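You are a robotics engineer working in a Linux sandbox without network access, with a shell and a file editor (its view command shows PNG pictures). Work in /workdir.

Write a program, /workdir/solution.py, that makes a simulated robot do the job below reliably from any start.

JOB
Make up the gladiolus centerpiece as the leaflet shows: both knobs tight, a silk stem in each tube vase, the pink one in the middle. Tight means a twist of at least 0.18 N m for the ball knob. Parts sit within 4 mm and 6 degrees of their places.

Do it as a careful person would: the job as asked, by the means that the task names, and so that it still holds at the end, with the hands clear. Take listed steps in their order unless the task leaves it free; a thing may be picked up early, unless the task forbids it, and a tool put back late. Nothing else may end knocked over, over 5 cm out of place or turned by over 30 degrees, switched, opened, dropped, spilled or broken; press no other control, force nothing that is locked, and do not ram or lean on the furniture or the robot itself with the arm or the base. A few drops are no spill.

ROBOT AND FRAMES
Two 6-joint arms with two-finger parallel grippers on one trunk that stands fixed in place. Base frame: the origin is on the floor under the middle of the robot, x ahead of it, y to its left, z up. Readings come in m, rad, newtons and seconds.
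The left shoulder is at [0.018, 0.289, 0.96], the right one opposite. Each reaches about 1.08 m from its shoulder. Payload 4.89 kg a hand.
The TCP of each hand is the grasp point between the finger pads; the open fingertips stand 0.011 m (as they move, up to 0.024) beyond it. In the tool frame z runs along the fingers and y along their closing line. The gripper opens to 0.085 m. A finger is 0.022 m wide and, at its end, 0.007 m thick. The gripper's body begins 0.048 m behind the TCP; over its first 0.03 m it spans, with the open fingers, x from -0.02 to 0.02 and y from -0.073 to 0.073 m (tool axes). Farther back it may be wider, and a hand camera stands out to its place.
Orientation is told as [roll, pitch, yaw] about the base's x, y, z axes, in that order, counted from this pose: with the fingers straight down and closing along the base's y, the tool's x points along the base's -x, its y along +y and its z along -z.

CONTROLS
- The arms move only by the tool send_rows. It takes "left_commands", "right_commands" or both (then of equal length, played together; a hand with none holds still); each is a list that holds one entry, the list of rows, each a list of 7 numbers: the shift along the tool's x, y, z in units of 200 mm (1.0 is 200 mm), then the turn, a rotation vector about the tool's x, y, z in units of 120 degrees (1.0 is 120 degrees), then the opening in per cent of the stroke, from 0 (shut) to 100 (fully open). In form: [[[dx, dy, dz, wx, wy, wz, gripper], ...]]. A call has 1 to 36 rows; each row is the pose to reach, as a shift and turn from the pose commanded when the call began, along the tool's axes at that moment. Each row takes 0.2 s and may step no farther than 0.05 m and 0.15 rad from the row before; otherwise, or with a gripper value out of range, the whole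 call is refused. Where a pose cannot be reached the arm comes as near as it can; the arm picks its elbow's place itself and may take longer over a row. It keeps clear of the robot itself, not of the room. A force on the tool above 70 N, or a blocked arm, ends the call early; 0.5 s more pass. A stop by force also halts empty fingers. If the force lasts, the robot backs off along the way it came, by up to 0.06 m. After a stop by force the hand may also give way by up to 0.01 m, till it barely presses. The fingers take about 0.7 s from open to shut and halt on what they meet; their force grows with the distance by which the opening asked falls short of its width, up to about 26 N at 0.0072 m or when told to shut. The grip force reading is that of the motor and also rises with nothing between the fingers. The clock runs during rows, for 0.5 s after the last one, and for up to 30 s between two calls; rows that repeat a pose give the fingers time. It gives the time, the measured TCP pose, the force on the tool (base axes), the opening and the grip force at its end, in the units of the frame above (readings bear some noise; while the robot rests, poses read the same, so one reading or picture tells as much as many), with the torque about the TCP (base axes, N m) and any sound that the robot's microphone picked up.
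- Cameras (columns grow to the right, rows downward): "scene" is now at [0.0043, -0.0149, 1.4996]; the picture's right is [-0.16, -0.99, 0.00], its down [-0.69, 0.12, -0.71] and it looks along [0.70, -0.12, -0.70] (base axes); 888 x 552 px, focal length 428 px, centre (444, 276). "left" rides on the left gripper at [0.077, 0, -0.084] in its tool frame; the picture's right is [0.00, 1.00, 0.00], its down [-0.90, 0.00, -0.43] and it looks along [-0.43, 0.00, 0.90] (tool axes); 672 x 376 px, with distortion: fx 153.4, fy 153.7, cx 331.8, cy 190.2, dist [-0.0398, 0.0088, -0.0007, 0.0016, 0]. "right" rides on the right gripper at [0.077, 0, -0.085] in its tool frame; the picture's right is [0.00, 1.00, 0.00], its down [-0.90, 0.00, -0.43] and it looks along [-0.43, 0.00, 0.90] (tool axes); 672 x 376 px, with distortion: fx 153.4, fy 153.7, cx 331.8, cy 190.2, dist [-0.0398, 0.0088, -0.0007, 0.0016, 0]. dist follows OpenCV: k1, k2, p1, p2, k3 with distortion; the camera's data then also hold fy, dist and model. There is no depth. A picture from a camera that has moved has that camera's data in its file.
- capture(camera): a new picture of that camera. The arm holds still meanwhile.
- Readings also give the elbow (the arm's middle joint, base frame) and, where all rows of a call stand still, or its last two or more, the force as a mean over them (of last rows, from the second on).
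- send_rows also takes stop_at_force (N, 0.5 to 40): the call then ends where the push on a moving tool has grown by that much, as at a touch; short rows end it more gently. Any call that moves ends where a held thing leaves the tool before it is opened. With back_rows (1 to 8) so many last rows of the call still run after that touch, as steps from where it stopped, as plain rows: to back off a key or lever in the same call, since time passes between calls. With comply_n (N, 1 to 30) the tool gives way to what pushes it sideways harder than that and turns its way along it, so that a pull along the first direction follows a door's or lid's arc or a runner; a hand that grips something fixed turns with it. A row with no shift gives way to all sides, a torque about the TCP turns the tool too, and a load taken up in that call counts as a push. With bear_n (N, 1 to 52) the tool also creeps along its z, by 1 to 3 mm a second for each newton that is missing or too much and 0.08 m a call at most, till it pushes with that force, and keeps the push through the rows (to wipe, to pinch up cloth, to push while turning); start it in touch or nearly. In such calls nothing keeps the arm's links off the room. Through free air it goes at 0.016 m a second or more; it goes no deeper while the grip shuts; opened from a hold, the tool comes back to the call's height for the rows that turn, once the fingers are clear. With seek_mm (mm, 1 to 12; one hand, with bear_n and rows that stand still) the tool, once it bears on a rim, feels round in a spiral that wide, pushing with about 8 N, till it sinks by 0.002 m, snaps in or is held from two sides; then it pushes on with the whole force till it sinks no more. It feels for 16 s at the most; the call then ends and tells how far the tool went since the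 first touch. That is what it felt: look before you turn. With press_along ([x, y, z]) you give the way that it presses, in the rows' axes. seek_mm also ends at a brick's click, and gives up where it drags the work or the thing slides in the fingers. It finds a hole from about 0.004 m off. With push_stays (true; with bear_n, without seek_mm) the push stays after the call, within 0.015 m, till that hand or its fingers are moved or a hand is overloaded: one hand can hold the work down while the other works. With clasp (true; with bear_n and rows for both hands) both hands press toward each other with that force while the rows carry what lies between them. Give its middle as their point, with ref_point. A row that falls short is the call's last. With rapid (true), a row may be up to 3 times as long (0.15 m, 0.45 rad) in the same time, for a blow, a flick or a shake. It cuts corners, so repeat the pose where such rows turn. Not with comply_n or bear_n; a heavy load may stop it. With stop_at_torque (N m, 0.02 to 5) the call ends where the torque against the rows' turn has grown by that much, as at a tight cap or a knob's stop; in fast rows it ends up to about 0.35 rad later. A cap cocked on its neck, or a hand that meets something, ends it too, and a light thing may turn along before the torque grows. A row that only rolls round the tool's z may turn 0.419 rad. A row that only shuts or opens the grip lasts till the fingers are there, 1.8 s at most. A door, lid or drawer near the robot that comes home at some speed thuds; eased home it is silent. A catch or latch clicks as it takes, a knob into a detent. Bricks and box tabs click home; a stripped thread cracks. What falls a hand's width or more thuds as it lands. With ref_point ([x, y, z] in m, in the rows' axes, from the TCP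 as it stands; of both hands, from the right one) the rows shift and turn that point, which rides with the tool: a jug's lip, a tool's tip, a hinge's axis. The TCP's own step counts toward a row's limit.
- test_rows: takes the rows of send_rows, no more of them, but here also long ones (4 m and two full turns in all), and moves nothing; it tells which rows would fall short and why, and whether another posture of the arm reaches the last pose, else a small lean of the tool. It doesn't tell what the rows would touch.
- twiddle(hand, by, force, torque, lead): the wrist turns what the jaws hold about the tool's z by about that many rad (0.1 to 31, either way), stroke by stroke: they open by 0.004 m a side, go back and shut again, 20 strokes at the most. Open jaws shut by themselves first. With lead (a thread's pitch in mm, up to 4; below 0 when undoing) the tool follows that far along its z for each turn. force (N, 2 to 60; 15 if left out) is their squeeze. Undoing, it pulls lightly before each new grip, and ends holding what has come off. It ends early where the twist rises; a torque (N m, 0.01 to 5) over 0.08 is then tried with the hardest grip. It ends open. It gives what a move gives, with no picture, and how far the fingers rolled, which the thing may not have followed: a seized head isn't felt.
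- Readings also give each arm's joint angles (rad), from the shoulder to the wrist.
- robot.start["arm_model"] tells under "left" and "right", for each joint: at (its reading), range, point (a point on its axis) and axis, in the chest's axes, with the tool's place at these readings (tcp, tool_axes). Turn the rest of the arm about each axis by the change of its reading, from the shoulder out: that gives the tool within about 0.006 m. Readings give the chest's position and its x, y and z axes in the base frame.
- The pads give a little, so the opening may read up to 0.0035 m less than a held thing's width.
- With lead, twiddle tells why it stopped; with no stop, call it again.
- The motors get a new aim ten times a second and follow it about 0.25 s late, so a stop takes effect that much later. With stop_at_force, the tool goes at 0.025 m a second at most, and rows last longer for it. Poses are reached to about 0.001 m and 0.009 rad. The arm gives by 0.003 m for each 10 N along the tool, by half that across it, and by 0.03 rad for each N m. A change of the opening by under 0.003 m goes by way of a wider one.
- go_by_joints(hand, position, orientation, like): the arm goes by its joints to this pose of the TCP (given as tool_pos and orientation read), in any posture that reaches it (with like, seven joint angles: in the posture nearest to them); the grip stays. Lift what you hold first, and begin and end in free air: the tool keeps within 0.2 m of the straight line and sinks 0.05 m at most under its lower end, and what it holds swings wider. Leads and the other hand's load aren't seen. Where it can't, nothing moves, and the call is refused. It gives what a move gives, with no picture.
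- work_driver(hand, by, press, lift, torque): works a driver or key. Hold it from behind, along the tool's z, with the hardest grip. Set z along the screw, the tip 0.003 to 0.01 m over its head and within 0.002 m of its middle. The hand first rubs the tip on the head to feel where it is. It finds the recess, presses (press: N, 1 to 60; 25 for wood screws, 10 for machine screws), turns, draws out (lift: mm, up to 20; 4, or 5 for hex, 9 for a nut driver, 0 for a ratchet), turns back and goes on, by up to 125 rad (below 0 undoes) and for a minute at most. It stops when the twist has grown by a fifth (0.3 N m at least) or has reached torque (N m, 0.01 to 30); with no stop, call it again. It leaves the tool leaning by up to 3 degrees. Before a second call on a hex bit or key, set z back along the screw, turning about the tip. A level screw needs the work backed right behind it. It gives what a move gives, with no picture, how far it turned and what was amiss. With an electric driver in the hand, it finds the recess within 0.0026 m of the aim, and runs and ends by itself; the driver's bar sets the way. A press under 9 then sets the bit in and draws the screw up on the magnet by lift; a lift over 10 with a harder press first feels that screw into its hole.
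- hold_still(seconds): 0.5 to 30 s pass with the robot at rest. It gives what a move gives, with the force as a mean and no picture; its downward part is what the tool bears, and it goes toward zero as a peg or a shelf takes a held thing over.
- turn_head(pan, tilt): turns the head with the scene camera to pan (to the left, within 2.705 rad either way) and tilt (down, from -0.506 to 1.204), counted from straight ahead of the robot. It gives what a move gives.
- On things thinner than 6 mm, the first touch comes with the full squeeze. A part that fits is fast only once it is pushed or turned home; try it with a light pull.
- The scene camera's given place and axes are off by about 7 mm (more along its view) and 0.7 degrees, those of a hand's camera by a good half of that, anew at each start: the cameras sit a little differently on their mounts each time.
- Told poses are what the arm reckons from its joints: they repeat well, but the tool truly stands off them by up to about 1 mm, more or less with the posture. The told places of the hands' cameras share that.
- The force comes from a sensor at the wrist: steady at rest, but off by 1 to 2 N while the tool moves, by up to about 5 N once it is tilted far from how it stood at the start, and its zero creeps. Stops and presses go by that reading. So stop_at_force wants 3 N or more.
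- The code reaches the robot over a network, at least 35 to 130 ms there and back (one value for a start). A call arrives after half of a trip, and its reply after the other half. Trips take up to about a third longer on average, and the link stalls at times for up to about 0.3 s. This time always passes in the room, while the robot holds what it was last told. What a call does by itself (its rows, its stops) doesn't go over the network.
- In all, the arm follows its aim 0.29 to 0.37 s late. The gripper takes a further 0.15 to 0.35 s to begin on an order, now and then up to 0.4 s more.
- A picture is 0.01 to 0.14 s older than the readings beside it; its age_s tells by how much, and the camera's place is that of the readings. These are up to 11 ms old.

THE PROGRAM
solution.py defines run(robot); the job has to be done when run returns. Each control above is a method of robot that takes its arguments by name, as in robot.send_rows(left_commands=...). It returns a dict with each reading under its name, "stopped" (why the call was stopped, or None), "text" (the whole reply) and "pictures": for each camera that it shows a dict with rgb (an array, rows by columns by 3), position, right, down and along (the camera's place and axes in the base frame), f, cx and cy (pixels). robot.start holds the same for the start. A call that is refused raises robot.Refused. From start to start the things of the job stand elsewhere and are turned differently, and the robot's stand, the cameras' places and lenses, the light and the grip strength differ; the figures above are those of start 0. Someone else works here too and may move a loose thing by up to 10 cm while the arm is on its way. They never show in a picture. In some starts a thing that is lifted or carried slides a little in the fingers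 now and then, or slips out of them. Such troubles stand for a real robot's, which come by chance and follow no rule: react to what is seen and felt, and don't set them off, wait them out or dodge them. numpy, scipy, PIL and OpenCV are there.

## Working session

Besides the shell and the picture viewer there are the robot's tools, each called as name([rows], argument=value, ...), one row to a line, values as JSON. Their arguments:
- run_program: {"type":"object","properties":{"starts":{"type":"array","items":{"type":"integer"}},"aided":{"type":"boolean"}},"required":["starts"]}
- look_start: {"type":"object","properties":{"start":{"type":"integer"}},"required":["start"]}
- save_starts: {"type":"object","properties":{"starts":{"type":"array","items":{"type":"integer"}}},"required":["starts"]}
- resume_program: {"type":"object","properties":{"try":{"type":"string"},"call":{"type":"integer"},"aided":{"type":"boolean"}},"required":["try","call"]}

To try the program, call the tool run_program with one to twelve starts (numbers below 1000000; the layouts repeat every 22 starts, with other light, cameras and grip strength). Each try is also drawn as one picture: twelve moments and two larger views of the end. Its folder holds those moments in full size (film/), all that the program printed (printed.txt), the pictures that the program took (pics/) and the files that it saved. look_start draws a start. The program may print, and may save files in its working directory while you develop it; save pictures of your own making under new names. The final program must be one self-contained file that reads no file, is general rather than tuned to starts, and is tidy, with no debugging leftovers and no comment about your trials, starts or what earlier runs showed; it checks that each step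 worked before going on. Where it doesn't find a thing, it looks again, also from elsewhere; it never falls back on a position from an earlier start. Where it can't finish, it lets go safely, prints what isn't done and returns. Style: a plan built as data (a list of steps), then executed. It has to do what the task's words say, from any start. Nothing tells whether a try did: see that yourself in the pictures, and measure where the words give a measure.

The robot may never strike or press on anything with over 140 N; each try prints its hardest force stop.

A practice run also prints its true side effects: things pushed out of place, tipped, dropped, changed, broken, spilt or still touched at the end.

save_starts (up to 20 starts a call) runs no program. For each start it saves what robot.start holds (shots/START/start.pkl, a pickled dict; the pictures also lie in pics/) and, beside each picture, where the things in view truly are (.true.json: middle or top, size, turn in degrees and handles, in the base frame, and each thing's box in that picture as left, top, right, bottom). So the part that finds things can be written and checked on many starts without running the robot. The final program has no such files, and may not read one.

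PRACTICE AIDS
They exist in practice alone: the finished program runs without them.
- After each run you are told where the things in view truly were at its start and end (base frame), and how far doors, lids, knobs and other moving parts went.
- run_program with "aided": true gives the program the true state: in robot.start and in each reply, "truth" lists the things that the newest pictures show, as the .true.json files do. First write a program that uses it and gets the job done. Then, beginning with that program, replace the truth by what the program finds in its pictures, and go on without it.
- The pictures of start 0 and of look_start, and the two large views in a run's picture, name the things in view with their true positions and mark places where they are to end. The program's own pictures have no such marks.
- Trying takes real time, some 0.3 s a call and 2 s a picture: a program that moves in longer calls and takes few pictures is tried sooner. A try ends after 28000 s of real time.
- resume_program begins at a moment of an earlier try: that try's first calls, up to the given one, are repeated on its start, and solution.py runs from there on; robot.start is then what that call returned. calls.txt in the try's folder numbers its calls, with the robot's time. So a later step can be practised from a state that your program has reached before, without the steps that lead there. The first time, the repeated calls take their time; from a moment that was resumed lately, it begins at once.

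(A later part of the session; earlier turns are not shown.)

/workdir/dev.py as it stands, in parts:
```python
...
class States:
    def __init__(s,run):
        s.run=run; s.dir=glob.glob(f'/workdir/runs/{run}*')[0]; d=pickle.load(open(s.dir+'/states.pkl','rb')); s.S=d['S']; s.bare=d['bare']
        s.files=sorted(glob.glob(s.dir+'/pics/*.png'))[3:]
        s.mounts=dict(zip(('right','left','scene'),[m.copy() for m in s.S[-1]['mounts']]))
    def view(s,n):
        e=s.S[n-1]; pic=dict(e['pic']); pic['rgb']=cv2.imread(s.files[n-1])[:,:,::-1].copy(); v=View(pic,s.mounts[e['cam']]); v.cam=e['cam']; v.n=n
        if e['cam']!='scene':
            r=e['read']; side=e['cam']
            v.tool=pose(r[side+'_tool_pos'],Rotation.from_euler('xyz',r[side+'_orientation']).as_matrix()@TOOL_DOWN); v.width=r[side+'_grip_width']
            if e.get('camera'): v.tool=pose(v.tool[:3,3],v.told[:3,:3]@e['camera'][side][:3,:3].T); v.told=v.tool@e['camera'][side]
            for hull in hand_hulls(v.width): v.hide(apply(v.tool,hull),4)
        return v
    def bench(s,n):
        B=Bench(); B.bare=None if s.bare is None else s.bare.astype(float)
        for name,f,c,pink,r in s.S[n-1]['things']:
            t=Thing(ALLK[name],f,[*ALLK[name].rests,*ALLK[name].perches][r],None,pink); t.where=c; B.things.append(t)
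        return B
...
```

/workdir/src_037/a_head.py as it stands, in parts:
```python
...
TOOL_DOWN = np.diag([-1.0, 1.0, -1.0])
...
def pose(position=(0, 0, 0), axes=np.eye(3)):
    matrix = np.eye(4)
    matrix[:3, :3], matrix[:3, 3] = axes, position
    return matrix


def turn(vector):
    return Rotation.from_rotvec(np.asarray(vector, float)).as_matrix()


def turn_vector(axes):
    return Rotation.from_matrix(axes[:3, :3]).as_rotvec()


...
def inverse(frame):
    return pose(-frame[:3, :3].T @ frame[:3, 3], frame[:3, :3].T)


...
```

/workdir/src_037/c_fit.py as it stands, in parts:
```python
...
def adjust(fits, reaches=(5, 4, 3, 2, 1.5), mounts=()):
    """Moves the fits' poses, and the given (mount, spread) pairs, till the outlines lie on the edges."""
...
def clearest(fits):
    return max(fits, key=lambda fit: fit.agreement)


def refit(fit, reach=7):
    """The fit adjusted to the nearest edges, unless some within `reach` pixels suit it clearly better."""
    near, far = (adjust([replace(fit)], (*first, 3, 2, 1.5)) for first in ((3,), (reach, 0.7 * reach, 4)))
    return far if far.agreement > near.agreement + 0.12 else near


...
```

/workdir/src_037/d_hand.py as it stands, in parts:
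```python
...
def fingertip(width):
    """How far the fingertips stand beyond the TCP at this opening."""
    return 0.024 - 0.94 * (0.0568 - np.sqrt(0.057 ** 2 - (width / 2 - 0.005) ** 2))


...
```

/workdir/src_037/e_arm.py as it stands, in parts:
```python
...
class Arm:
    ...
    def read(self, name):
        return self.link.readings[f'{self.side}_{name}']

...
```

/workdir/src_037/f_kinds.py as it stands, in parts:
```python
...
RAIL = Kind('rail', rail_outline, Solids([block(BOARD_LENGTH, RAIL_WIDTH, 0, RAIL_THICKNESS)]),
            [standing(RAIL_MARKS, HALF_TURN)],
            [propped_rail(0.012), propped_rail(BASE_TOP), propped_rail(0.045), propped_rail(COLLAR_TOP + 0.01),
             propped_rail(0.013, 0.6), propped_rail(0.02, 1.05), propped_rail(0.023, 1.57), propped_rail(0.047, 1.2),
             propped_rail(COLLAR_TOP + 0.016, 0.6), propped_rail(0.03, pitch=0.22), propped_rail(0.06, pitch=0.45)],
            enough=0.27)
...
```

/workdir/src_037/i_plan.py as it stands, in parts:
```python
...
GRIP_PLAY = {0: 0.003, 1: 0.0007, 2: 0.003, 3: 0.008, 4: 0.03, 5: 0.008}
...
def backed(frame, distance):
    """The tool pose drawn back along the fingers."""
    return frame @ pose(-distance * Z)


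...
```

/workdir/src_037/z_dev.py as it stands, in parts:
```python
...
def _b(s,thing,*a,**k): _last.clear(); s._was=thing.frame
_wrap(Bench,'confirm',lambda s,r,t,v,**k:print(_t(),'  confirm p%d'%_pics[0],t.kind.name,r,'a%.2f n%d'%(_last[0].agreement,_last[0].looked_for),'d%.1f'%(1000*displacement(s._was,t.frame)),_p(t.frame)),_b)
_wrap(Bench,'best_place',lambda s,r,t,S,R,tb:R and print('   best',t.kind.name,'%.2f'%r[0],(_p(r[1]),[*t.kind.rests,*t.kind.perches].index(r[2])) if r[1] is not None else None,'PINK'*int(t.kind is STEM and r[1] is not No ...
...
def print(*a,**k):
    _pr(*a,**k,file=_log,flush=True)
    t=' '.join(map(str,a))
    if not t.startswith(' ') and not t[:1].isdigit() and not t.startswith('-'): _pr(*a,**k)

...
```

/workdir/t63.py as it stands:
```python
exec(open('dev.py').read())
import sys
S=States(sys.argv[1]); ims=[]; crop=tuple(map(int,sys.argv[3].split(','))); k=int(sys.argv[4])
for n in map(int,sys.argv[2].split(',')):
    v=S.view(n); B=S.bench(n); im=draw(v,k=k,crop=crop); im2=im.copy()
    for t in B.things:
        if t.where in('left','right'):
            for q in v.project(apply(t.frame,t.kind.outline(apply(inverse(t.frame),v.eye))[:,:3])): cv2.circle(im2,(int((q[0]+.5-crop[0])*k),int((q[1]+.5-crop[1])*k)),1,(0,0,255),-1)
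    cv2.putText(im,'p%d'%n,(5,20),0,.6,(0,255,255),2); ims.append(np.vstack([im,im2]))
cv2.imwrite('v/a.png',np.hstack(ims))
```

```bash
cd /workdir && cat > t96.py <<'E'
import glob,re,numpy as np
rows=[]
for f in sorted(glob.glob('runs/03[3-7]_start*/log.txt')):
    kind=None; L=open(f).read().split('\n')
    for i,l in enumerate(L):
        m=re.search(r' take (\S+)',l)
        if m: kind=m.group(1); prev=None
        m=re.search(r'in hand p(\d+) a([\d.]+) n(\d+) \[(.*?)\] \[(.*?)\]',l)
        if m:
            d=np.array(m.group(4).split(),float); r=np.array(m.group(5).split(),float)
            rows.append((kind,float(m.group(2)),int(m.group(3)),*d,*r))
            if kind in('tube','stem','rail') and (abs(r[1])>30 or abs(d[0])>5): print(f[5:17],kind,l[:90])
for k in('rail','knob','tube','stem'):
    A=np.array([r[1:] for r in rows if r[0]==k]); print(k,len(A),'a',np.percentile(A[:,0],[1,5,25,50]),'x',np.percentile(A[:,2],[1,5,50,95,99]),'ry',np.percentile(A[:,6],[1,5,50,95,99]))
E
python3 t96.py | cut -c1-170 | tail -70
```

```text
033_start19/ stem  958.2   in hand p60 a0.73 n52 [ 13.4   0.8 -11.8] [   2. -104.   -0.] JUMP
033_start19/ stem 1102.2   in hand p79 a0.71 n52 [-11.2   0.8 -11.3] [ 4. 70.  0.] JUMP
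033_start19/ stem 1111.2   in hand p80 a0.93 n50 [-11.3   0.8 -11.3] [ 4. 72.  0.] 
033_start19/ stem 1115.9   in hand p81 a0.91 n50 [-10.6   0.8 -11.4] [ 4. 68.  0.] 
033_start19/ stem 1129.7   in hand p82 a0.00 n1 [-10.6   0.8 -11.4] [ 4. 68.  0.] 
033_start2/l tube 1025.6   in hand p70 a0.63 n85 [-4.9  0.4  5.6] [ 2. 86.  0.] JUMP
033_start2/l tube 1036.5   in hand p71 a0.88 n57 [-1.   0.4  8.2] [ 2. 56.  0.] 
033_start4/l rail  107.7   in hand p14 a0.75 n137 [ 0.6  0.4 -4.4] [  0. -76.   0.] 
034_start44/ tube  759.8   in hand p47 a0.74 n50 [5.7 0.4 0.7] [  1. -41.   0.] 
034_start45/ stem 1302.2   in hand p103 a0.93 n54 [-6.4 -0.1 -2.4] [-2. 31. -0.] 
034_start48/ rail   99.8   in hand p13 a0.71 n141 [ 1.5  0.5 -7.3] [   0. -124.   -2.] 
034_start48/ rail  104.1   in hand p14 a0.79 n140 [ 1.6  0.4 -7.4] [   0. -123.   -1.] 
034_start49/ tube  843.3   in hand p51 a0.78 n74 [-9.5  0.4  3.6] [ 1. 66. -0.] 
034_start49/ tube  863.0   in hand p54 a0.68 n49 [-4.8  0.3  1.3] [ 1. 31. -0.] 
034_start55/ tube  892.9   in hand p55 a0.86 n31 [ 5.3 -0.1  1.5] [ -1. -41.  -0.] 
034_start55/ tube  901.8   in hand p56 a0.74 n31 [ 5.  -0.1  1.5] [ -0. -39.  -0.] 
035_start57/ tube  912.1   in hand p58 a0.78 n57 [8.7 0.3 2.3] [  1. -61.  -0.] 
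035_start60/ tube  903.0   in hand p61 a0.87 n59 [4.2 0.7 1.3] [  2. -43.  -0.] 
035_start60/ tube  977.2   in hand p69 a0.79 n59 [3.7 0.4 0.8] [  1. -34.   0.] 
035_start62/ tube  850.2   in hand p54 a0.50 n78 [  7.8   0.5 -13.8] [  1. -37.  -0.] JUMP
035_start62/ tube  854.4   in hand p55 a0.61 n76 [  8.9   0.4 -15.1] [  1. -45.  -0.] 
035_start62/ tube  874.8   in hand p56 a0.61 n51 [  7.9   0.7 -14.9] [  2. -39.  -0.] 
035_start65/ rail  102.7   in hand p14 a0.87 n182 [-0.1  0.5 -3.4] [ 0. 53. -2.] 
035_start71/ stem 1076.0   in hand p80 a0.93 n52 [-5.2  1.4 -1.4] [ 6. 23. -0.] 
036_start101 tube 1099.3   in hand p103 a0.43 n81 [10.7  0.   3. ] [  0. -50.   0.] 
036_start101 tube 1103.3   in hand p104 a0.30 n82 [10.7  0.   3. ] [  0. -50.   0.] 
036_start101 tube 1113.3   in hand p105 a0.33 n82 [10.7  0.   3. ] [  0. -50.   0.] 
036_start101 tube 1182.8   in hand p110 a0.42 n81 [9.7 0.2 2.8] [  1. -46.   0.] 
036_start101 tube 1186.8   in hand p111 a0.32 n81 [9.7 0.2 2.8] [  1. -46.   0.] 
036_start101 tube 1196.7   in hand p112 a0.34 n82 [9.7 0.2 2.8] [  1. -46.   0.] 
036_start101 tube 1256.9   in hand p117 a0.46 n81 [ 9.1 -0.1  2.5] [ -0. -42.   0.] 
036_start101 tube 1260.9   in hand p118 a0.32 n81 [ 9.1 -0.1  2.5] [ -0. -42.   0.] 
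036_start101 tube 1270.8   in hand p119 a0.32 n82 [ 9.1 -0.1  2.5] [ -0. -42.   0.] 
036_start101 tube 1340.4   in hand p124 a0.47 n80 [7.8 0.1 2.2] [  1. -36.   0.] 
036_start101 tube 1344.4   in hand p125 a0.34 n81 [7.8 0.1 2.2] [  1. -36.   0.] 
036_start101 tube 1354.3   in hand p126 a0.47 n81 [8.8 0.2 2.8] [  1. -42.   0.] 
036_start101 tube 1370.1   in hand p127 a0.35 n82 [8.8 0.2 2.8] [  1. -42.   0.] 
036_start101 tube 1404.4   in hand p129 a0.48 n81 [8.8 0.3 2.9] [  2. -42.   0.] 
036_start104 rail  215.7   in hand p27 a0.48 n157 [-4.2 -0.1 -2. ] [-0. 33.  8.] 
037_start112 tube 1285.8   in hand p112 a0.89 n68 [-11.1   0.2   2.3] [ 1. 77. -0.] 
037_start112 tube 1361.4   in hand p113 a0.28 n67 [-11.1   0.2   2.3] [ 1. 77. -0.] 
037_start112 tube 1366.0   in hand p114 a0.14 n67 [-11.1   0.2   2.3] [ 1. 77. -0.] 
037_start112 tube 1370.3   in hand p115 a0.26 n67 [-11.1   0.2   2.3] [ 1. 77. -0.] 
037_start112 tube 1455.3   in hand p116 a0.21 n67 [-11.1   0.2   2.3] [ 1. 77. -0.] 
037_start117 rail  305.2   in hand p41 a0.75 n110 [ 0.2  0.4 -2.4] [  0. -34.  -0.] 
037_start121 tube 1210.9   in hand p100 a0.84 n54 [5.8 0.6 0.4] [  3. -43.  -0.] 
rail 239 a [0.4738 0.619  0.69   0.74  ] x [-0.562 -0.4   -0.1    0.41   0.762] ry [-60.04  -3.     1.     4.     6.62]
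knob 396 a [0.18  0.315 0.72  0.76 ] x [-1.205 -0.8    0.     1.5    2.4  ] ry [-6. -3.  1.  5.  7.]
tube 651 a [0.32  0.39  0.685 0.77 ] x [-4.9  -1.2   0.9   3.45  9.1 ] ry [-45.5 -23.   -3.   10.   61. ]
stem 491 a [0.    0.    0.555 0.9  ] x [-5.32 -1.95 -0.3   1.05  1.91] ry [-7.  -4.   2.   8.  23.8]
```

```bash
cd /workdir && sed -n 196,256p runs/037_start112/log.txt | cut -c1-140 | awk 'NR<16 || NR>28' ; python3 t63.py 037_start112 111,112,113,114 270,130,400,300 3
```

```text
1236.0  take tube vase right c1.3 p0.00 x0.000 r0.00 (0.7779 -0.0159 0.7400 y0.0) -> (0.8429 -0.1928 0.7518 y159.8) cpu 101
1260.9   confirm p108 tube vase True a0.71 n100 d0.7 (0.7773 -0.0156 0.7400 y0.0)
1269.6   confirm p109 tube vase True a0.79 n117 d0.8 (0.7781 -0.0158 0.7400 y0.0)
1274.7   gripped w0.0243 42.6 [-0.3  0.   1. ] call 377
1278.0   in hand p110 a0.90 n67 [ 1.4  0.3 -0.3] [  1. -12.  -0.] 
1281.5   in hand p111 a0.76 n66 [ 1.7  0.2 -1.5] [  1. -11.  -0.] 
1281.5   confirm p111 stand True a0.63 n183 d0.3 (0.7770 -0.1686 0.7399 y159.9)
1285.8   in hand p112 a0.89 n68 [-11.1   0.2   2.3] [ 1. 77. -0.] 
1285.8   confirm p112 stand True a0.77 n145 d0.1 (0.7770 -0.1685 0.7399 y159.8)
1292.1   lower to 0.096: True 0.1209 [-1.   0.4  2.2]
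1295.7   lower to 0.096: True 0.1205 [ 0.2 -0.2  1.4]
1299.1   lower to 0.096: True 0.1207 [ 0.2 -0.3  1.5]
1302.7   lower to 0.096: True 0.1203 [ 0.4 -0.1  1.5]
1306.1   lower to 0.096: True 0.1204 [ 0.9  0.  -0.2]
1309.5   lower to 0.096: True 0.1205 [ 0.5 -0.2  1.2]
1361.4   lower to 0.145: False 0.1454 [ 0.1  0.  -0.1]
stand a tube vase in the far hole: the tube vase does not go through the rail
1361.4   in hand p113 a0.28 n67 [-11.1   0.2   2.3] [ 1. 77. -0.] 
1366.0   in hand p114 a0.14 n67 [-11.1   0.2   2.3] [ 1. 77. -0.] 
1366.0   confirm p114 stand True a0.69 n174 d1.7 (0.7779 -0.1685 0.7400 y160.2)
1370.3   in hand p115 a0.26 n67 [-11.1   0.2   2.3] [ 1. 77. -0.] 
1370.3   confirm p115 stand True a0.74 n156 d0.2 (0.7778 -0.1685 0.7400 y160.2)
1379.2   lower to 0.096: True 0.1197 [ 0.3 -1.2  0.5]
1382.8   lower to 0.096: True 0.1198 [ 0.9 -0.6  0.8]
1386.2   lower to 0.096: True 0.1197 [0.7 0.2 1.1]
1389.8   lower to 0.096: True 0.1199 [ 1.  -0.2  0.9]
1393.2   lower to 0.096: True 0.1199 [ 1.  -0.5  1. ]
1396.7   lower to 0.096: True 0.1198 [ 0.5 -0.1  0.3]
1400.3   lower to 0.096: True 0.1195 [-0.2 -1.1  0.4]
1403.9   lower to 0.096: True 0.1196 [-0.2 -1.1  1.8]
1407.5   lower to 0.096: True 0.1196 [-0.4 -1.3  1. ]
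1411.2   lower to 0.096: True 0.1195 [ 0.3 -1.4  1.1]
1414.8   lower to 0.096: True 0.1195 [ 0.6 -0.5  0.4]
1418.4   lower to 0.096: True 0.1195 [ 0.5 -0.9  0.4]
1422.0   lower to 0.096: True 0.1196 [ 0.9 -0.6  1.1]
1425.8   lower to 0.096: True 0.1195 [ 0.2 -0.1  0.6]
1429.4   lower to 0.096: True 0.1195 [ 0.5 -0.8  0.9]
1433.0   lower to 0.096: True 0.1194 [0.7 0.1 1.1]
1436.6   lower to 0.096: True 0.1198 [ 1.1 -1.   0.9]
1440.2   lower to 0.096: True 0.1190 [ 0.3 -0.7  0.5]
1443.8   lower to 0.096: True 0.1195 [ 0.9 -0.9  1.2]
1448.5   lower to 0.145: False 0.1444 [ 1.7 -0.8 -0.7]
stand a tube vase in the far hole: the tube vase does not go through the rail
1455.3   in hand p116 a0.21 n67 [-11.1   0.2   2.3] [ 1. 77. -0.] 
1464.2   lower to -0.030: True -0.0006 [ 0.3 -0.4  1.7]
   best stand 0.41 ('(0.7780 -0.1685 0.7397 y160.2)', 0) 
1521.2   in place p125 tube vase True a0.22 n396 [ 0. -1.  0.] a0.24 n409 [ 0. -1.  5.] a0.22 n417 [ 1.  0. 13.] a0.24 n425 [ 2.  0. 15.] a0
   best tube holder 0.84 ('(0.8596 0.1950 0.7397 y0.0)', 0) 
```

View /workdir/v/a.png

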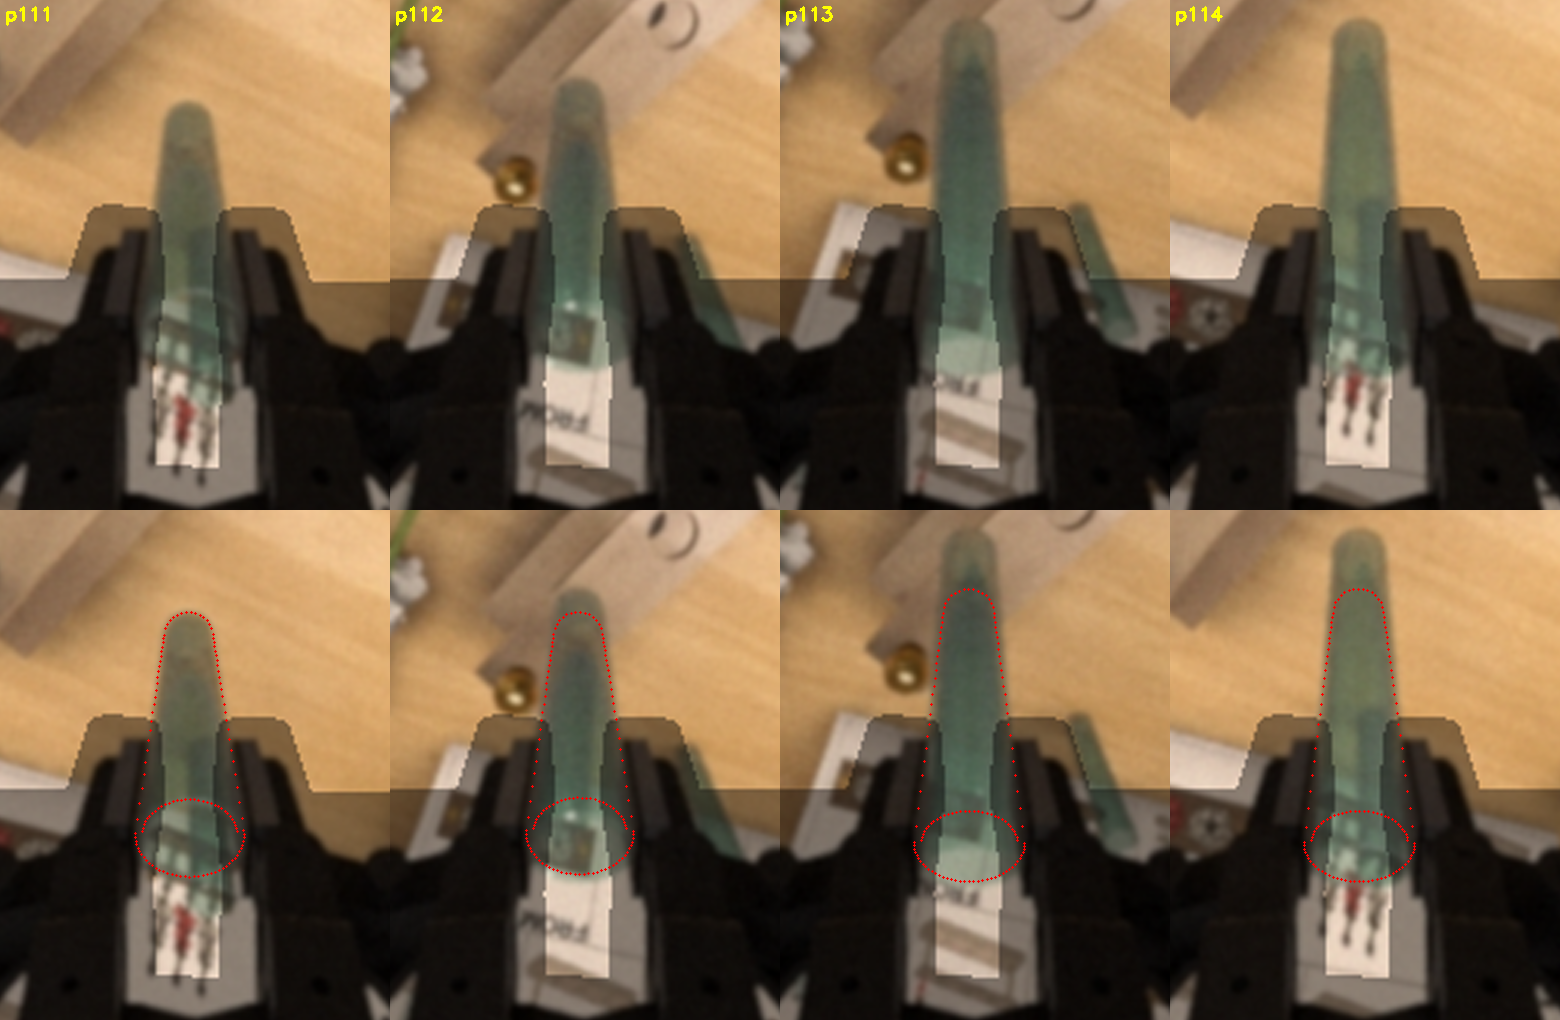

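```bash
cd /workdir && cat > t97.py <<'E'
exec(open('dev.py').read())
import sys,os
def tryit(S,n,first,hold):
    v=S.view(n); B=S.bench(n); t=[t for t in B.things if t.where in('left','right')][0]
    for o in B.things: o.rest=o.kind.rests[0]
    pads=backed(v.tool,0.012-fingertip(v.width))
    fit=refit(B.fit(t,[v],v.tool@hold,GRIP_PLAY,pads),9)
    out=None
    if fit.agreement<0.6 and fit.looked_for>25:
        G=[pads@pose(axes=turn(Y*a))@inverse(pads)@v.tool@first@pose(-s*Z) for a in np.arange(-.4,.41,.08) for s in ((0,.01,.02,.03) if t.kind is not RAIL else (0,))]
        F=[adjust([replace(fit,frame=g)]) for g in G]; b=clearest(F); d=inverse(first)@inverse(v.tool)@b.frame; d0=inverse(first)@inverse(v.tool)@fit.frame
        print(S.run,'p%d'%n,t.kind.name[:4],'a%.2f n%d'%(fit.agreement,fit.looked_for),np.round(d0[[0,2],3]*1000),round(turn_vector(d0)[1]*1000),'-> a%.2f n%d'%(b.agreement,b.looked_for),np.round(d[[0,2],3]*1000),round(turn_vector(d)[1]*1000),'<<<'*int(b.agreement>max(.5,fit.agreement+.14)),flush=True)
for d in sorted(sum([glob.glob('runs/%s*'%a) for a in sys.argv[1:]],[])):
    try: S=States(os.path.basename(d)+'/')
    except Exception as e: continue
    first=None
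    for n,e in enumerate(S.S,1):
        held=[t for t in e['things'] if t[2]==e['cam']]
        if not held: first=None; continue
        if held[0][0]=='knob' or n>len(S.files): continue
        r=e['read']; tool=pose(r[e['cam']+'_tool_pos'],Rotation.from_euler('xyz',r[e['cam']+'_orientation']).as_matrix()@TOOL_DOWN)
        if first is None: first=inverse(tool)@held[0][1]
        tryit(S,n,first,first)
E
timeout 560 python3 t97.py 037 036 > v/t97a.txt 2>&1 & timeout 560 python3 t97.py 035 034 033 > v/t97b.txt 2>&1; wait; wc -l v/t97?.txt; grep -h '<<<' v/t97?.txt | cut -c1-130; tail -n2 v/t97?.txt
```

```text
0 v/t97a.txt
0 v/t97b.txt
0 total
==> v/t97a.txt <==

==> v/t97b.txt <==
```

```bash
cd /workdir && sed -i "s#S=States(os.path.basename(d)+'/')#S=States(os.path.basename(d))#" t97.py && sed -i "s#s.dir=glob.glob(f'/workdir/runs/{run}\*')\[0\]#s.dir=sorted(glob.glob(f'/workdir/runs/{run}*'))[0]#" dev.py && (timeout 560 python3 t97.py 037 036 > v/t97a.txt 2>&1 & timeout 560 python3 t97.py 035 034 033 > v/t97b.txt 2>&1; wait); wc -l v/t97?.txt; grep -h '<<<' v/t97?.txt | cut -c1-130; tail -n2 v/t97?.txt
```

```text
  207 v/t97a.txt
   91 v/t97b.txt
  298 total
036_start101 p68 tube a0.55 n69 [0. 1.] 5 -> a0.94 n74 [  0. -25.] -5 <<<
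036_start101 p69 tube a0.52 n69 [-1.  1.] 14 -> a0.88 n75 [  1. -27.] 8 <<<
036_start101 p85 tube a0.10 n48 [ 0. -0.] -1 -> a0.51 n33 [ 64. -17.] -412 <<<
036_start101 p115 tube a0.37 n82 [-0.  0.] 2 -> a0.51 n78 [14. -2.] -162 <<<
036_start101 p127 tube a0.35 n82 [1. 0.] -2 -> a0.52 n78 [14. -2.] -162 <<<
036_start104 p85 tube a0.39 n83 [-3. -1.] 15 -> a0.86 n80 [  0. -18.] -6 <<<
036_start104 p86 tube a0.53 n83 [-4. -2.] 21 -> a0.88 n80 [ -0. -17.] 4 <<<
036_start104 p87 tube a0.50 n82 [-3. -2.] 19 -> a0.80 n79 [  0. -17.] -21 <<<
036_start104 p88 tube a0.50 n60 [0. 0.] 0 -> a0.81 n53 [  1. -18.] -7 <<<
037_start112 p113 tube a0.28 n67 [-4.  2.] 27 -> a0.79 n74 [-41.   8.] 366 <<<
037_start112 p114 tube a0.14 n67 [-1.  2.] 13 -> a0.77 n74 [-41.   9.] 344 <<<
037_start112 p115 tube a0.26 n67 [-7.  3.] 47 -> a0.78 n74 [-41.   8.] 364 <<<
037_start112 p116 tube a0.21 n67 [-0.  2.] 6 -> a0.89 n74 [-42.   8.] 362 <<<
037_start117 p114 tube a0.49 n79 [-0. -0.] 2 -> a0.85 n79 [  1. -24.] -5 <<<
037_start117 p115 tube a0.59 n76 [-6. -7.] 8 -> a0.82 n79 [  1. -24.] -5 <<<
037_start117 p116 tube a0.39 n79 [-1. -0.] 6 -> a0.81 n79 [  2. -24.] -6 <<<
034_start44 p51 tube a0.48 n75 [ 3. -0.] -11 -> a0.90 n80 [  1. -31.] -4 <<<
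034_start45 p105 stem a0.52 n52 [-1.  0.] 5 -> a0.92 n44 [-22.   3.] 167 <<<
034_start45 p155 stem a0.55 n52 [-1.  0.] 3 -> a0.92 n46 [-14.  -9.] 92 <<<
034_start45 p156 stem a0.57 n52 [-1.  0.] 4 -> a0.92 n46 [-16. -29.] 92 <<<
034_start45 p157 stem a0.49 n52 [-1.  0.] 2 -> a0.64 n44 [-25. -28.] 157 <<<
034_start45 p169 stem a0.48 n52 [-0.  0.] 0 -> a0.64 n40 [41.  5.] -315 <<<
034_start54 p51 tube a0.48 n69 [ 1. -0.] -4 -> a0.95 n75 [  1. -27.] -8 <<<
034_start54 p52 tube a0.50 n69 [0. 0.] 3 -> a0.87 n80 [ -0. -31.] -1 <<<
034_start54 p53 tube a0.48 n69 [-1.  0.] 9 -> a0.83 n80 [ -1. -31.] -2 <<<
034_start55 p53 tube a0.59 n82 [-1.  1.] 0 -> a0.74 n82 [7. 2.] -77 <<<
035_start57 p57 tube a0.56 n86 [-1.  1.] 5 -> a0.71 n86 [7. 2.] -92 <<<
035_start62 p54 tube a0.50 n78 [ 0. -1.] 3 -> a0.67 n77 [  8. -12.] -87 <<<
035_start62 p55 tube a0.45 n79 [ 0. -1.] 1 -> a0.59 n76 [  8. -13.] -71 <<<
035_start62 p56 tube a0.38 n60 [ 2. -0.] -8 -> a0.55 n53 [ 11. -13.] -81 <<<
035_start71 p41 tube a0.55 n79 [-5. -4.] 16 -> a0.74 n79 [ -0. -14.] -7 <<<
035_start71 p42 tube a0.56 n57 [-0. -3.] -8 -> a0.77 n55 [  1. -13.] -15 <<<
==> v/t97a.txt <==
037_start120 p116 tube a0.48 n78 [ 0. -1.] -1 -> a0.49 n79 [ 0. -1.] -2 
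037_start120 p117 tube a0.44 n54 [ 0. -1.] -1 -> a0.44 n54 [ 0. -1.] -1 

==> v/t97b.txt <==
035_start71 p42 tube a0.56 n57 [-0. -3.] -8 -> a0.77 n55 [  1. -13.] -15 <<<
035_start71 p58 tube a0.49 n45 [1. 1.] 2 -> a0.53 n43 [ 1. -7.] 5 
```

```bash
cd /workdir && grep -v "best \(stand\|tube\|stem\)\|in place" runs/037_start113/log.txt | awk '/FORCED DROP knob/{f=1} f' | cut -c1-165 | head -70
```

```text
 262.1  FORCED DROP knob [ 0.912 -0.254  0.961] call 104
 263.8   SOUND heard: thud
screw a knob onto the far post: the knob has slipped out of the right hand
   best knob 0.81 ('(0.7868 0.0763 0.7400 y0.0)', 0) 
   best knob 0.50 ('(0.9173 -0.2517 0.7439 b69 t0.45)', 1) 
 315.8  take knob right c2.6 p0.00 x0.000 r0.00 (0.7868 0.0763 0.7400 y0.0) -> (0.9125 -0.3037 0.8602 y150.6) cpu 41
 341.5   confirm p45 knob True a0.90 n37 d0.2 (0.7869 0.0762 0.7400 y0.0)
 350.3   confirm p46 knob True a0.77 n40 d0.1 (0.7869 0.0763 0.7400 y0.0)
 355.2   gripped w0.0250 44.1 [ 0.6  0.4 -0.1] call 134
 358.6   in hand p47 a0.78 n14 [-0.8  0.2  1.3] [-0.  7. -0.] 
 365.6   in hand p48 a0.78 n14 [-0.8  0.2  1.3] [-0.  7. -0.] 
 365.6   confirm p48 stand True a0.83 n202 d0.7 (0.8095 -0.2454 0.7404 y150.7)
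 369.4   in hand p49 a0.78 n14 [-0.1  0.2  0.7] [-0.  3. -0.] 
 369.4   confirm p49 stand True a0.81 n220 d0.2 (0.8094 -0.2455 0.7404 y150.7)
 378.5   lower to 0.120: True 0.1284 [-0.3 -0.1  0.9]
 382.6   lower to 0.120: True 0.1263 [-0.1 -0.3  0.8]
 452.0   twiddle 19.199 None [0.9128, -0.303, 0.8906] [-0.3, 0.2, -0.5]
 517.4   twiddle 15.708 None [0.9123, -0.3036, 0.8887] [0.1, 0.4, 0.0]
 543.6   twiddle 2.199 the twist at the wrist rose to the torque asked for [0.9123, -0.3038, 0.8885] [-0.1, 0.2, -0.3]
 553.7   confirm p51 stand True a0.79 n131 d0.8 (0.8093 -0.2459 0.7403 y150.5)
 553.7 STEP tighten the far knob call 157 cpu 42
 553.7  take knob right c1.7 p0.00 x0.000 r0.00 (0.9120 -0.3040 0.8603 y150.5) -> None cpu 42
 558.7   confirm p52 stand True a0.88 n215 d0.1 (0.8093 -0.2458 0.7403 y150.5)
 567.6   confirm p53 stand True a0.81 n214 d0.2 (0.8092 -0.2457 0.7403 y150.5)
 577.0   gripped w0.0250 44.3 [ 0.4 -0.3  0.2] call 170
 0.07/9 0.10/9 0.13/9 0.13/8 0.14/7 0.18/9 0.22/9 0.24/8 0.28/9 598.6 STEP screw a knob onto the near post call 183 cpu 42
 598.6  DRAG knob right c68.7 p0.83 x-0.032 r0.45 (0.9173 -0.2517 0.7439 b69 t0.45) -> (0.9132 -0.2270 0.7439 b69 t0.45) cpu 43
 605.4   confirm p54 knob False a0.48 n33 d0.0 (0.9173 -0.2517 0.7439 b69 t0.45)
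   best knob 0.58 ('(0.9145 -0.2163 0.7708 b-84 t-0.89)', 1) 
screw a knob onto the near post: the knob is not where it was
   best knob 0.44 ('(0.9034 -0.2206 0.7691 b-21 t-0.81)', 1) 
   best knob 0.00 None 
 658.5  DRAG knob right c66.4 p2.51 x-0.022 r0.59 (0.9034 -0.2206 0.7691 b-21 t-0.81) -> (0.9123 -0.1972 0.7691 b-21 t-0.81) cpu 64
 684.7   confirm p64 knob True a0.62 n48 d51.0 (0.9025 -0.2250 0.7685 b-1 t-0.78)
 684.7  DRAG knob right c66.2 p2.47 x-0.021 r0.54 (0.9025 -0.2250 0.7685 b-1 t-0.78) -> (0.9154 -0.2036 0.7685 b-1 t-0.78) cpu 65
 687.9   confirm p65 knob True a0.69 n48 d7.9 (0.9033 -0.2247 0.7692 b-0 t-0.81)
 692.7   confirm p66 knob False a0.45 n43 d0.0 (0.9033 -0.2247 0.7692 b-0 t-0.81)
   best knob 0.55 ('(0.9219 -0.2243 0.7717 b-172 t-0.94)', 1) 
screw a knob onto the near post: the knob is not where it was
   best knob 0.47 ('(0.9102 -0.2421 0.7432 b77 t0.48)', 1) 
   best knob 0.00 None 
 745.8  take knob right c8.4 p0.91 x-0.011 r0.00 (0.9102 -0.2421 0.7432 b77 t0.48) -> (0.7800 -0.0500 0.7400 y0.0) cpu 84
 771.0   confirm p76 knob True a0.68 n38 d28.6 (0.9113 -0.2402 0.7403 b74 t0.63)
 779.9   confirm p77 knob True a0.55 n37 d1.8 (0.9114 -0.2404 0.7403 b74 t0.63)
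screw a knob onto the near post: the right hand got no proper grip on the knob
   best knob 0.50 ('(0.9061 -0.2407 0.7439 b61 t0.45)', 1) 
   best knob 0.00 None 
 841.0  take knob right c9.5 p0.83 x-0.011 r0.39 (0.9061 -0.2407 0.7439 b61 t0.45) -> (0.7350 -0.0050 0.7400 y0.0) cpu 107
 869.3   confirm p87 knob True a0.63 n41 d14.6 (0.9093 -0.2405 0.7432 b66 t0.49)
 878.2   confirm p88 knob False a0.47 n38 d0.0 (0.9093 -0.2405 0.7432 b66 t0.49)
   best knob 0.43 ('(0.9202 -0.2212 0.7719 b-129 t-0.95)', 1) 
screw a knob onto the near post: the knob is not where it was
   best knob 0.39 ('(0.9092 -0.2409 0.7423 b73 t0.53)', 1) 
   best knob 0.00 None 
 931.8  take knob right c8.5 p0.86 x-0.011 r0.00 (0.9092 -0.2409 0.7423 b73 t0.53) -> (0.7800 -0.0500 0.7400 y0.0) cpu 134
 963.8   confirm p98 knob True a0.71 n37 d31.6 (0.9130 -0.2399 0.7397 b81 t0.66)
 972.6   confirm p99 knob True a0.64 n33 d1.2 (0.9131 -0.2403 0.7397 b81 t0.66)
screw a knob onto the near post: the right hand got no proper grip on the knob
   best knob 0.48 ('(0.9084 -0.2417 0.7435 b70 t0.47)', 1) 
   best knob 0.00 None 
1032.6  DRAG knob right c68.1 p0.82 x-0.031 r0.44 (0.9084 -0.2417 0.7435 b70 t0.47) -> (0.9039 -0.2172 0.7435 b70 t0.47) cpu 153
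1056.1   confirm p109 knob True a0.70 n45 d36.6 (0.9059 -0.2404 0.7459 b58 t0.35)
1059.7   !! call 321 time: 1059.7
left_tool_pos: [0.4522, 0.6308, 1.1512]
left_orientation: [0.002, 0.0, -0.005]
left_force: [-1.3, [0.4522, 0.6308, 1.1512] [0.9172, -0.2015, 0.8453]
screw a knob onto the near post: something is in the way of the right hand
   best knob 0.47 ('(0.9105 -0.2402 0.7411 b76 t0.59)', 1) 
   best knob 0.00 None 
1115.5  DRAG knob right c67.9 p0.93 x-0.033 r-0.40 (0.9105 -0.2402 0.7411 b76 t0.59) -> (0.9280 -0.2223 0.7411 b76 t0.59) cpu 171
```

```bash
cd /workdir && grep -v "best \(stand\|tube holder\|stem\)\|in place" runs/037_start119/log.txt | awk '/FORCED DROP tube/{f=1} f' | cut -c1-165 | head -50; grep -n "best rail\|confirm.*rail\|^set" runs/037_start114/log.txt | cut -c1-130 | head -20; grep -n "best knob\|^screw\|FORCED" runs/037_start122/log.txt | cut -c1-130 | head -14
```

```text
 953.5  FORCED DROP tube vase [ 0.862 -0.231  1.007] call 266
 955.1   SOUND heard: thud
stand a tube vase in the far hole: the tube vase has slipped out of the right hand
   best tube vase 0.64 ('(1.0060 0.1232 0.7400 y0.0)', 0) 
   best tube vase 0.62 ('(0.9133 0.2123 0.7400 y0.0)', 0) 
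   best tube vase 0.74 ('(0.8882 -0.0773 0.7524 b-99 t-0.00)', 1) 
1002.6  take tube vase right c3.7 p0.80 x-0.004 r0.00 (0.9133 0.2123 0.7400 y0.0) -> (0.8599 -0.2813 0.7516 y167.2) cpu 58
1020.0   confirm p77 tube vase True a0.59 n101 d1.2 (0.9140 0.2133 0.7400 y0.0)
1029.5   confirm p78 tube vase True a0.58 n119 d0.6 (0.9135 0.2130 0.7400 y0.0)
1034.8   gripped w0.0242 35.6 [ 1.5  1.7 -0.5] call 294
1038.2   in hand p79 a0.73 n85 [-0.1  0.1  0.3] [ 1. -1. -0.] 
1046.0  FORCED DROP tube vase [ 0.809 -0.335  0.976] call 297
1047.8   SOUND heard: thud
stand a tube vase in the far hole: the tube vase has slipped out of the right hand
   best tube vase 0.66 ('(1.0063 0.1232 0.7400 y0.0)', 0) 
   best tube vase 0.76 ('(0.8641 -0.2213 0.7524 b80 t-0.00)', 1) 
   best tube vase 0.45 ('(0.9576 -0.3763 0.7525 b-171 t-0.00)', 1) 
   best tube vase 0.00 None 
1100.4  take tube vase left c4.3 p0.60 x-0.003 r0.00 (1.0063 0.1232 0.7400 y0.0) -> (0.7800 -0.0350 0.7400 y0.0) cpu 80
1128.3   confirm p89 tube vase True a0.65 n101 d4.5 (1.0020 0.1247 0.7400 y0.0)
1137.4   confirm p90 tube vase False a0.43 n115 d0.0 (1.0020 0.1247 0.7400 y0.0)
   best tube vase 0.44 ('(1.0055 0.1233 0.7400 y0.0)', 0) 
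1142.8   gripped w0.0246 35.5 [ 0.5 -0.9  1.9] call 327
1153.4   in hand p91 a0.73 n82 [0.6 0.7 0.3] [ 1.  7. -0.] 
1163.1   lower to -0.030: True 0.0008 [-0.3 -1.3  2.2]
1169.3  take tube vase right c1.2 p0.00 x0.000 r0.00 (0.7800 -0.0350 0.7400 y0.0) -> (0.8599 -0.2812 0.7518 y167.3) cpu 82
1183.7   confirm p92 tube vase True a0.78 n101 d1.1 (0.7793 -0.0359 0.7400 y0.0)
1193.0   confirm p93 tube vase True a0.73 n120 d0.5 (0.7797 -0.0358 0.7400 y0.0)
1198.1   gripped w0.0250 35.5 [0.5 0.  0.8] call 347
1201.6   in hand p94 a0.84 n69 [ 1.5  0.3 -0.2] [  0. -10.  -0.] 
1205.7   in hand p95 a0.54 n69 [0.6 0.5 0.1] [ 2. -5.  0.] 
1205.7   confirm p95 stand True a0.67 n178 d0.7 (0.7915 -0.2656 0.7398 y167.1)
1210.6   in hand p96 a0.63 n69 [ 0.9  0.4 -0.3] [ 1. -2.  0.] 
1210.6   confirm p96 stand True a0.78 n149 d0.2 (0.7915 -0.2656 0.7398 y167.1)
1221.4   lower to 0.096: False 0.0962 [ 0.5 -0.4 -0.1]
1221.4   in hand p97 a0.63 n47 [ 1.   0.5 -0. ] [ 2. -8. -0.] 
1221.4   confirm p97 stand True a0.71 n154 d0.3 (0.7915 -0.2658 0.7398 y167.2)
1231.8   lower to 0.031: False 0.0312 [ 0.6 -0.1  0. ]
1235.4   lower to 0.008: True 0.0120 [0.9 0.  0.7]
1245.8   confirm p99 stand True a0.83 n133 d0.4 (0.7917 -0.2656 0.7400 y167.2)
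1245.8 STEP stand a tube vase in the middle hole call 372 cpu 84
1245.8  take tube vase right c6.6 p1.12 x-0.015 r0.00 (0.8641 -0.2213 0.7524 b80 t-0.00) -> (0.7350 -0.1250 0.7400 y0.0) cpu 85
1254.3   confirm p100 tube vase True a0.63 n114 d2.4 (0.8656 -0.2203 0.7524 b81 t-0.00)
1262.1   confirm p101 tube vase True a0.55 n151 d0.7 (0.8654 -0.2202 0.7523 b80 t-0.00)
1267.2   gripped w0.0246 35.4 [-0.1 -1.8  1.1] call 380
1286.3   in hand p102 a0.73 n38 [ 0.4 -0.4  0.3] [ 3. -7. -0.] 
1292.8   lower to -0.030: True 0.0009 [-0.7 -3.5  4. ]
1298.9  take tube vase right c1.2 p0.00 x0.000 r0.00 (0.7350 -0.1250 0.7400 y0.0) -> (0.7917 -0.2656 0.7520 y167.2) cpu 87
1306.1   confirm p103 tube vase True a0.75 n101 d0.5 (0.7346 -0.1247 0.7400 y0.0)
1315.5   confirm p104 tube vase True a0.78 n120 d0.5 (0.7350 -0.1246 0.7400 y0.0)
3:   best rail 0.23 ('(0.8779 0.1657 0.7395 y177.2)', 0) 
12:   best rail 0.80 ('(0.8748 0.1687 0.7399 y177.3)', 0) 
24:  72.7   confirm p10 rail True a0.90 n198 d0.5 (0.8748 0.1690 0.7399 y177.2)
25:  81.5   confirm p11 rail True a0.93 n178 d0.4 (0.8747 0.1692 0.7402 y177.3)
33:set the rail on the posts: the rail has slipped out of the left hand
36:   best rail 0.00 None 
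37:   best rail 0.00 None 
49:   best rail 0.00 None 
50:   best rail 0.00 None 
60:set the rail on the posts: no such rail is in sight
63:   best rail 0.00 None 
64:   best rail 0.32 ('(0.7185 -0.0545 0.7910 b-169 t0.92)', 11) 
75: 343.3   confirm p40 rail False a0.54 n208 d0.0 (0.7185 -0.0545 0.7910 b-169 t0.92)
76:   best rail 0.00 None 
77:   best rail 0.28 ('(0.7982 -0.0393 0.8000 b-170 t0.90)', 11) 
79: 354.4   confirm p41 rail False a0.17 n179 d0.0 (0.7982 -0.0393 0.8000 b-170 t0.90)
80:   best rail 0.00 None 
81:   best rail 0.00 None 
82:set the rail on the posts: the rail is not where it was
85:   best rail 0.00 None 
20:   best knob 0.65 ('(0.7266 0.0682 0.7400 y0.0)', 0) 
21:   best knob 0.58 ('(0.6308 0.0642 0.7400 y0.0)', 0) 
32: 111.1  FORCED DROP rail [ 0.785 -0.128  0.919] call 36
45:   best knob 0.63 ('(0.6306 0.0645 0.7400 y0.0)', 0) 
46:   best knob 0.52 ('(0.7269 0.0680 0.7400 y0.0)', 0) 
66: 249.9  FORCED DROP knob [ 0.794 -0.028  0.961] call 88
67:screw a knob onto the far post: the knob has slipped out of the right hand
77:   best knob 0.68 ('(0.7269 0.0680 0.7400 y0.0)', 0) 
78:   best knob 0.00 None 
79:   best knob 0.00 None 
89:   best knob 0.55 ('(0.7269 0.0682 0.7400 y0.0)', 0) 
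90:   best knob 0.00 None 
91:   best knob 0.00 None 
107:screw a knob onto the far post: something is in the way of the right hand
```

```bash
cd /workdir && for d in runs/03[2-7]_start*; do t=$(grep -h "confirm p[0-9]* knob True.* t-\?[0-9]" $d/log.txt 2>/dev/null | sed 's/.*knob True \(a[0-9.]*\).* \(b[-0-9]* t[-0-9.]*\))/\1 \2;/' | head -6 | tr '\n' ' '); [ -n "$t" ] && echo "${d#runs/} $t"; done | cut -c1-170; sed -n 60,90p runs/037_start119/log.txt >/dev/null; grep -v "best \(stand\|tube holder\|stem\)\|in place" runs/037_start119/log.txt | awk '/near hole/{f=1} f' | cut -c1-165 | head -24
```

```text
032_start11 a0.71 b99 t-0.00; a0.92 b99 t0.13; a0.87 b99 t0.10; a0.85 b99 t0.10; a0.68 b64 t0.25; a0.73 b64 t0.29; 
032_start12 a0.64 b49 t-0.66; a0.58 b56 t-0.62; a0.67 b160 t0.07; a0.70 b161 t0.06; 
033_start2 a0.71 b-18 t0.25; a0.75 b-19 t0.26; 
034_start45 a0.87 b155 t-0.65; a0.71 b155 t-0.66; a0.84 b63 t0.27; a0.77 b64 t0.24; 
034_start52 a0.71 b100 t-0.02; a0.59 b105 t-0.06; 
035_start65 a0.92 b68 t-0.68; a0.73 b69 t-0.68; a0.87 b119 t-0.08; a0.74 b119 t-0.09; a0.79 b-138 t-0.09; a0.76 b-139 t-0.06; 
036_start101 a0.77 b164 t0.19; a0.75 b164 t0.23; a0.76 b87 t0.18; a0.85 b86 t0.24; 
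037_start113 a0.62 b-1 t-0.78; a0.69 b-0 t-0.81; a0.68 b74 t0.63; a0.55 b74 t0.63; a0.63 b66 t0.49; a0.71 b81 t0.66; 
037_start118 a0.76 b146 t0.15; a0.70 b148 t0.16; a0.72 b163 t-0.02; a0.88 b163 t0.02; a0.78 b-42 t0.13; a0.69 b-42 t0.13; 
037_start120 a0.60 b109 t0.31; a0.54 b108 t0.36; a0.80 b-23 t0.27; a0.73 b-24 t0.28; a0.88 b-26 t-0.12; a0.75 b-28 t-0.07; 
1369.4 STEP stand a tube vase in the near hole call 423 cpu 88
1369.4  DRAG tube vase right c76.1 p1.57 x-0.036 r-0.50 (0.9576 -0.3763 0.7525 b-171 t-0.00) -> (0.9315 -0.3662 0.7525 b-171 t-0.00) cpu 89
1374.7   confirm p111 tube vase True a0.64 n54 d2.3 (0.9576 -0.3759 0.7524 b-170 t-0.00)
1384.0   confirm p112 tube vase True a0.67 n49 d0.5 (0.9579 -0.3760 0.7524 b-170 t-0.00)
1392.6   bear None [0.4478, 0.6286, 1.1529] [0.9258, -0.3708, 0.7885] [-0.4, -1.5, 0.6] [3.2, -0.3, 4.6]
1396.0   dragged (0.9237 -0.3696 0.8265 b70 t-1.00) call 433
stand a tube vase in the near hole: the tube vase had to be dragged clear first
   best tube vase 0.49 ('(0.9324 -0.3682 0.7525 b-170 t0.00)', 1) 
   best tube vase 0.00 None 
stand a tube vase in the near hole: no hand can get at the tube vase
   best tube vase 0.43 ('(0.9323 -0.3682 0.7525 b-170 t0.00)', 1) 
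   best tube vase 0.00 None 
stand a tube vase in the near hole: no hand can get at the tube vase
   best tube vase 0.56 ('(0.9332 -0.3681 0.7524 b-170 t-0.00)', 1) 
stand a tube vase in the near hole: no hand can get at the tube vase
   best tube vase 0.53 ('(0.9323 -0.3685 0.7525 b-171 t0.00)', 1) 
stand a tube vase in the near hole: no hand can get at the tube vase
   best tube vase 0.50 ('(0.9327 -0.3677 0.7525 b-170 t-0.00)', 1) 
   best tube vase 0.00 None 
stand a tube vase in the near hole: no hand can get at the tube vase
   best tube vase 0.52 ('(0.9327 -0.3684 0.7525 b-170 t0.00)', 1) 
stand a tube vase in the near hole: no hand can get at the tube vase
Not done: stand a tube vase in the near hole; put a white stem in the far vase; put the pink stem in the middle vase; put a white stem in the near vase; clear the ha
end t1775 cpu 163 calls 553 pics 166
```

```bash
cd /workdir && cat t13.py | head -20 | cut -c1-200; ls runs/037_start119/ runs/037_start119/film | tr '\n' ' '; python3 - <<'E'
exec(open('/workdir/dev.py').read())
S=States('037_start119'); print(len(S.S)); print([ (i+1,e['cam']) for i,e in enumerate(S.S) if e['cam']=='scene'][-3:])
n=[i+1 for i,e in enumerate(S.S) if e['cam']=='scene'][-1]
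im=cv2.imread(S.files[n-1]); cv2.imwrite('/workdir/v/a.png',cv2.resize(im[130:380,380:760],None,fx=3,fy=3,interpolation=cv2.INTER_CUBIC))
E
```

```text
exec(open('dev.py').read())
import sys,time,os; FORCE=[1]*int(os.environ.get('DRAG',0))
class FakeArm(Arm):
    def __init__(s,side):
        s.side=side; s.inward=1 if side=='right' else -1; s.root=np.array([.06,-.42*s.inward,.96]); s.opening=.05; s.load=None
        s.aim=pose((.45,-.63*s.inward,1.15),tool_axes())
    frame=property(lambda s:s.aim); width=property(lambda s:.025)
def desc(c):
    g=c.grip; G=c.grasp; return '%s c%.1f p%.2f%s'%(c.arm.side[0],c.cost,np.arccos(min(1,-G[2,2])),' x%.3f r%.2f'%(g[0,3],g[2,1]) if c.thing.kind is RAIL else '')
def load(s):
    B=Bench()
    if s.startswith('d'):
        B.bare,th=pickle.load(open(f'v/drop{s[1:]}.pkl','rb')); B.bare=B.bare.astype(float)
        for n,f,r,pink,on in th:
            k=ALLK[n]; t=Thing(k,f,[*k.rests,*k.perches][r],None,pink); t.on=on; B.things.append(t)
        st=B.loose(BASE,STAND)[0]
        for t in B.things:
            if t.on: t.put(t.frame,st)
    else:
        B.bare,th,st=pickle.load(open(f'v/bench{s}.pkl','rb'))
runs/037_start119/: calls.txt film film.png log.txt pics printed.txt solution.py states.pkl  runs/037_start119/film: 00_0s.png 01_57s.png 02_103s.png 03_179s.png 04_253s.png 05_398s.png 06_645s.png 07_1003s.png 08_1159s.png 09_1427s.png 10_1587s.png 11_1776s.png 166
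[(148, 'scene'), (157, 'scene'), (166, 'scene')]
```

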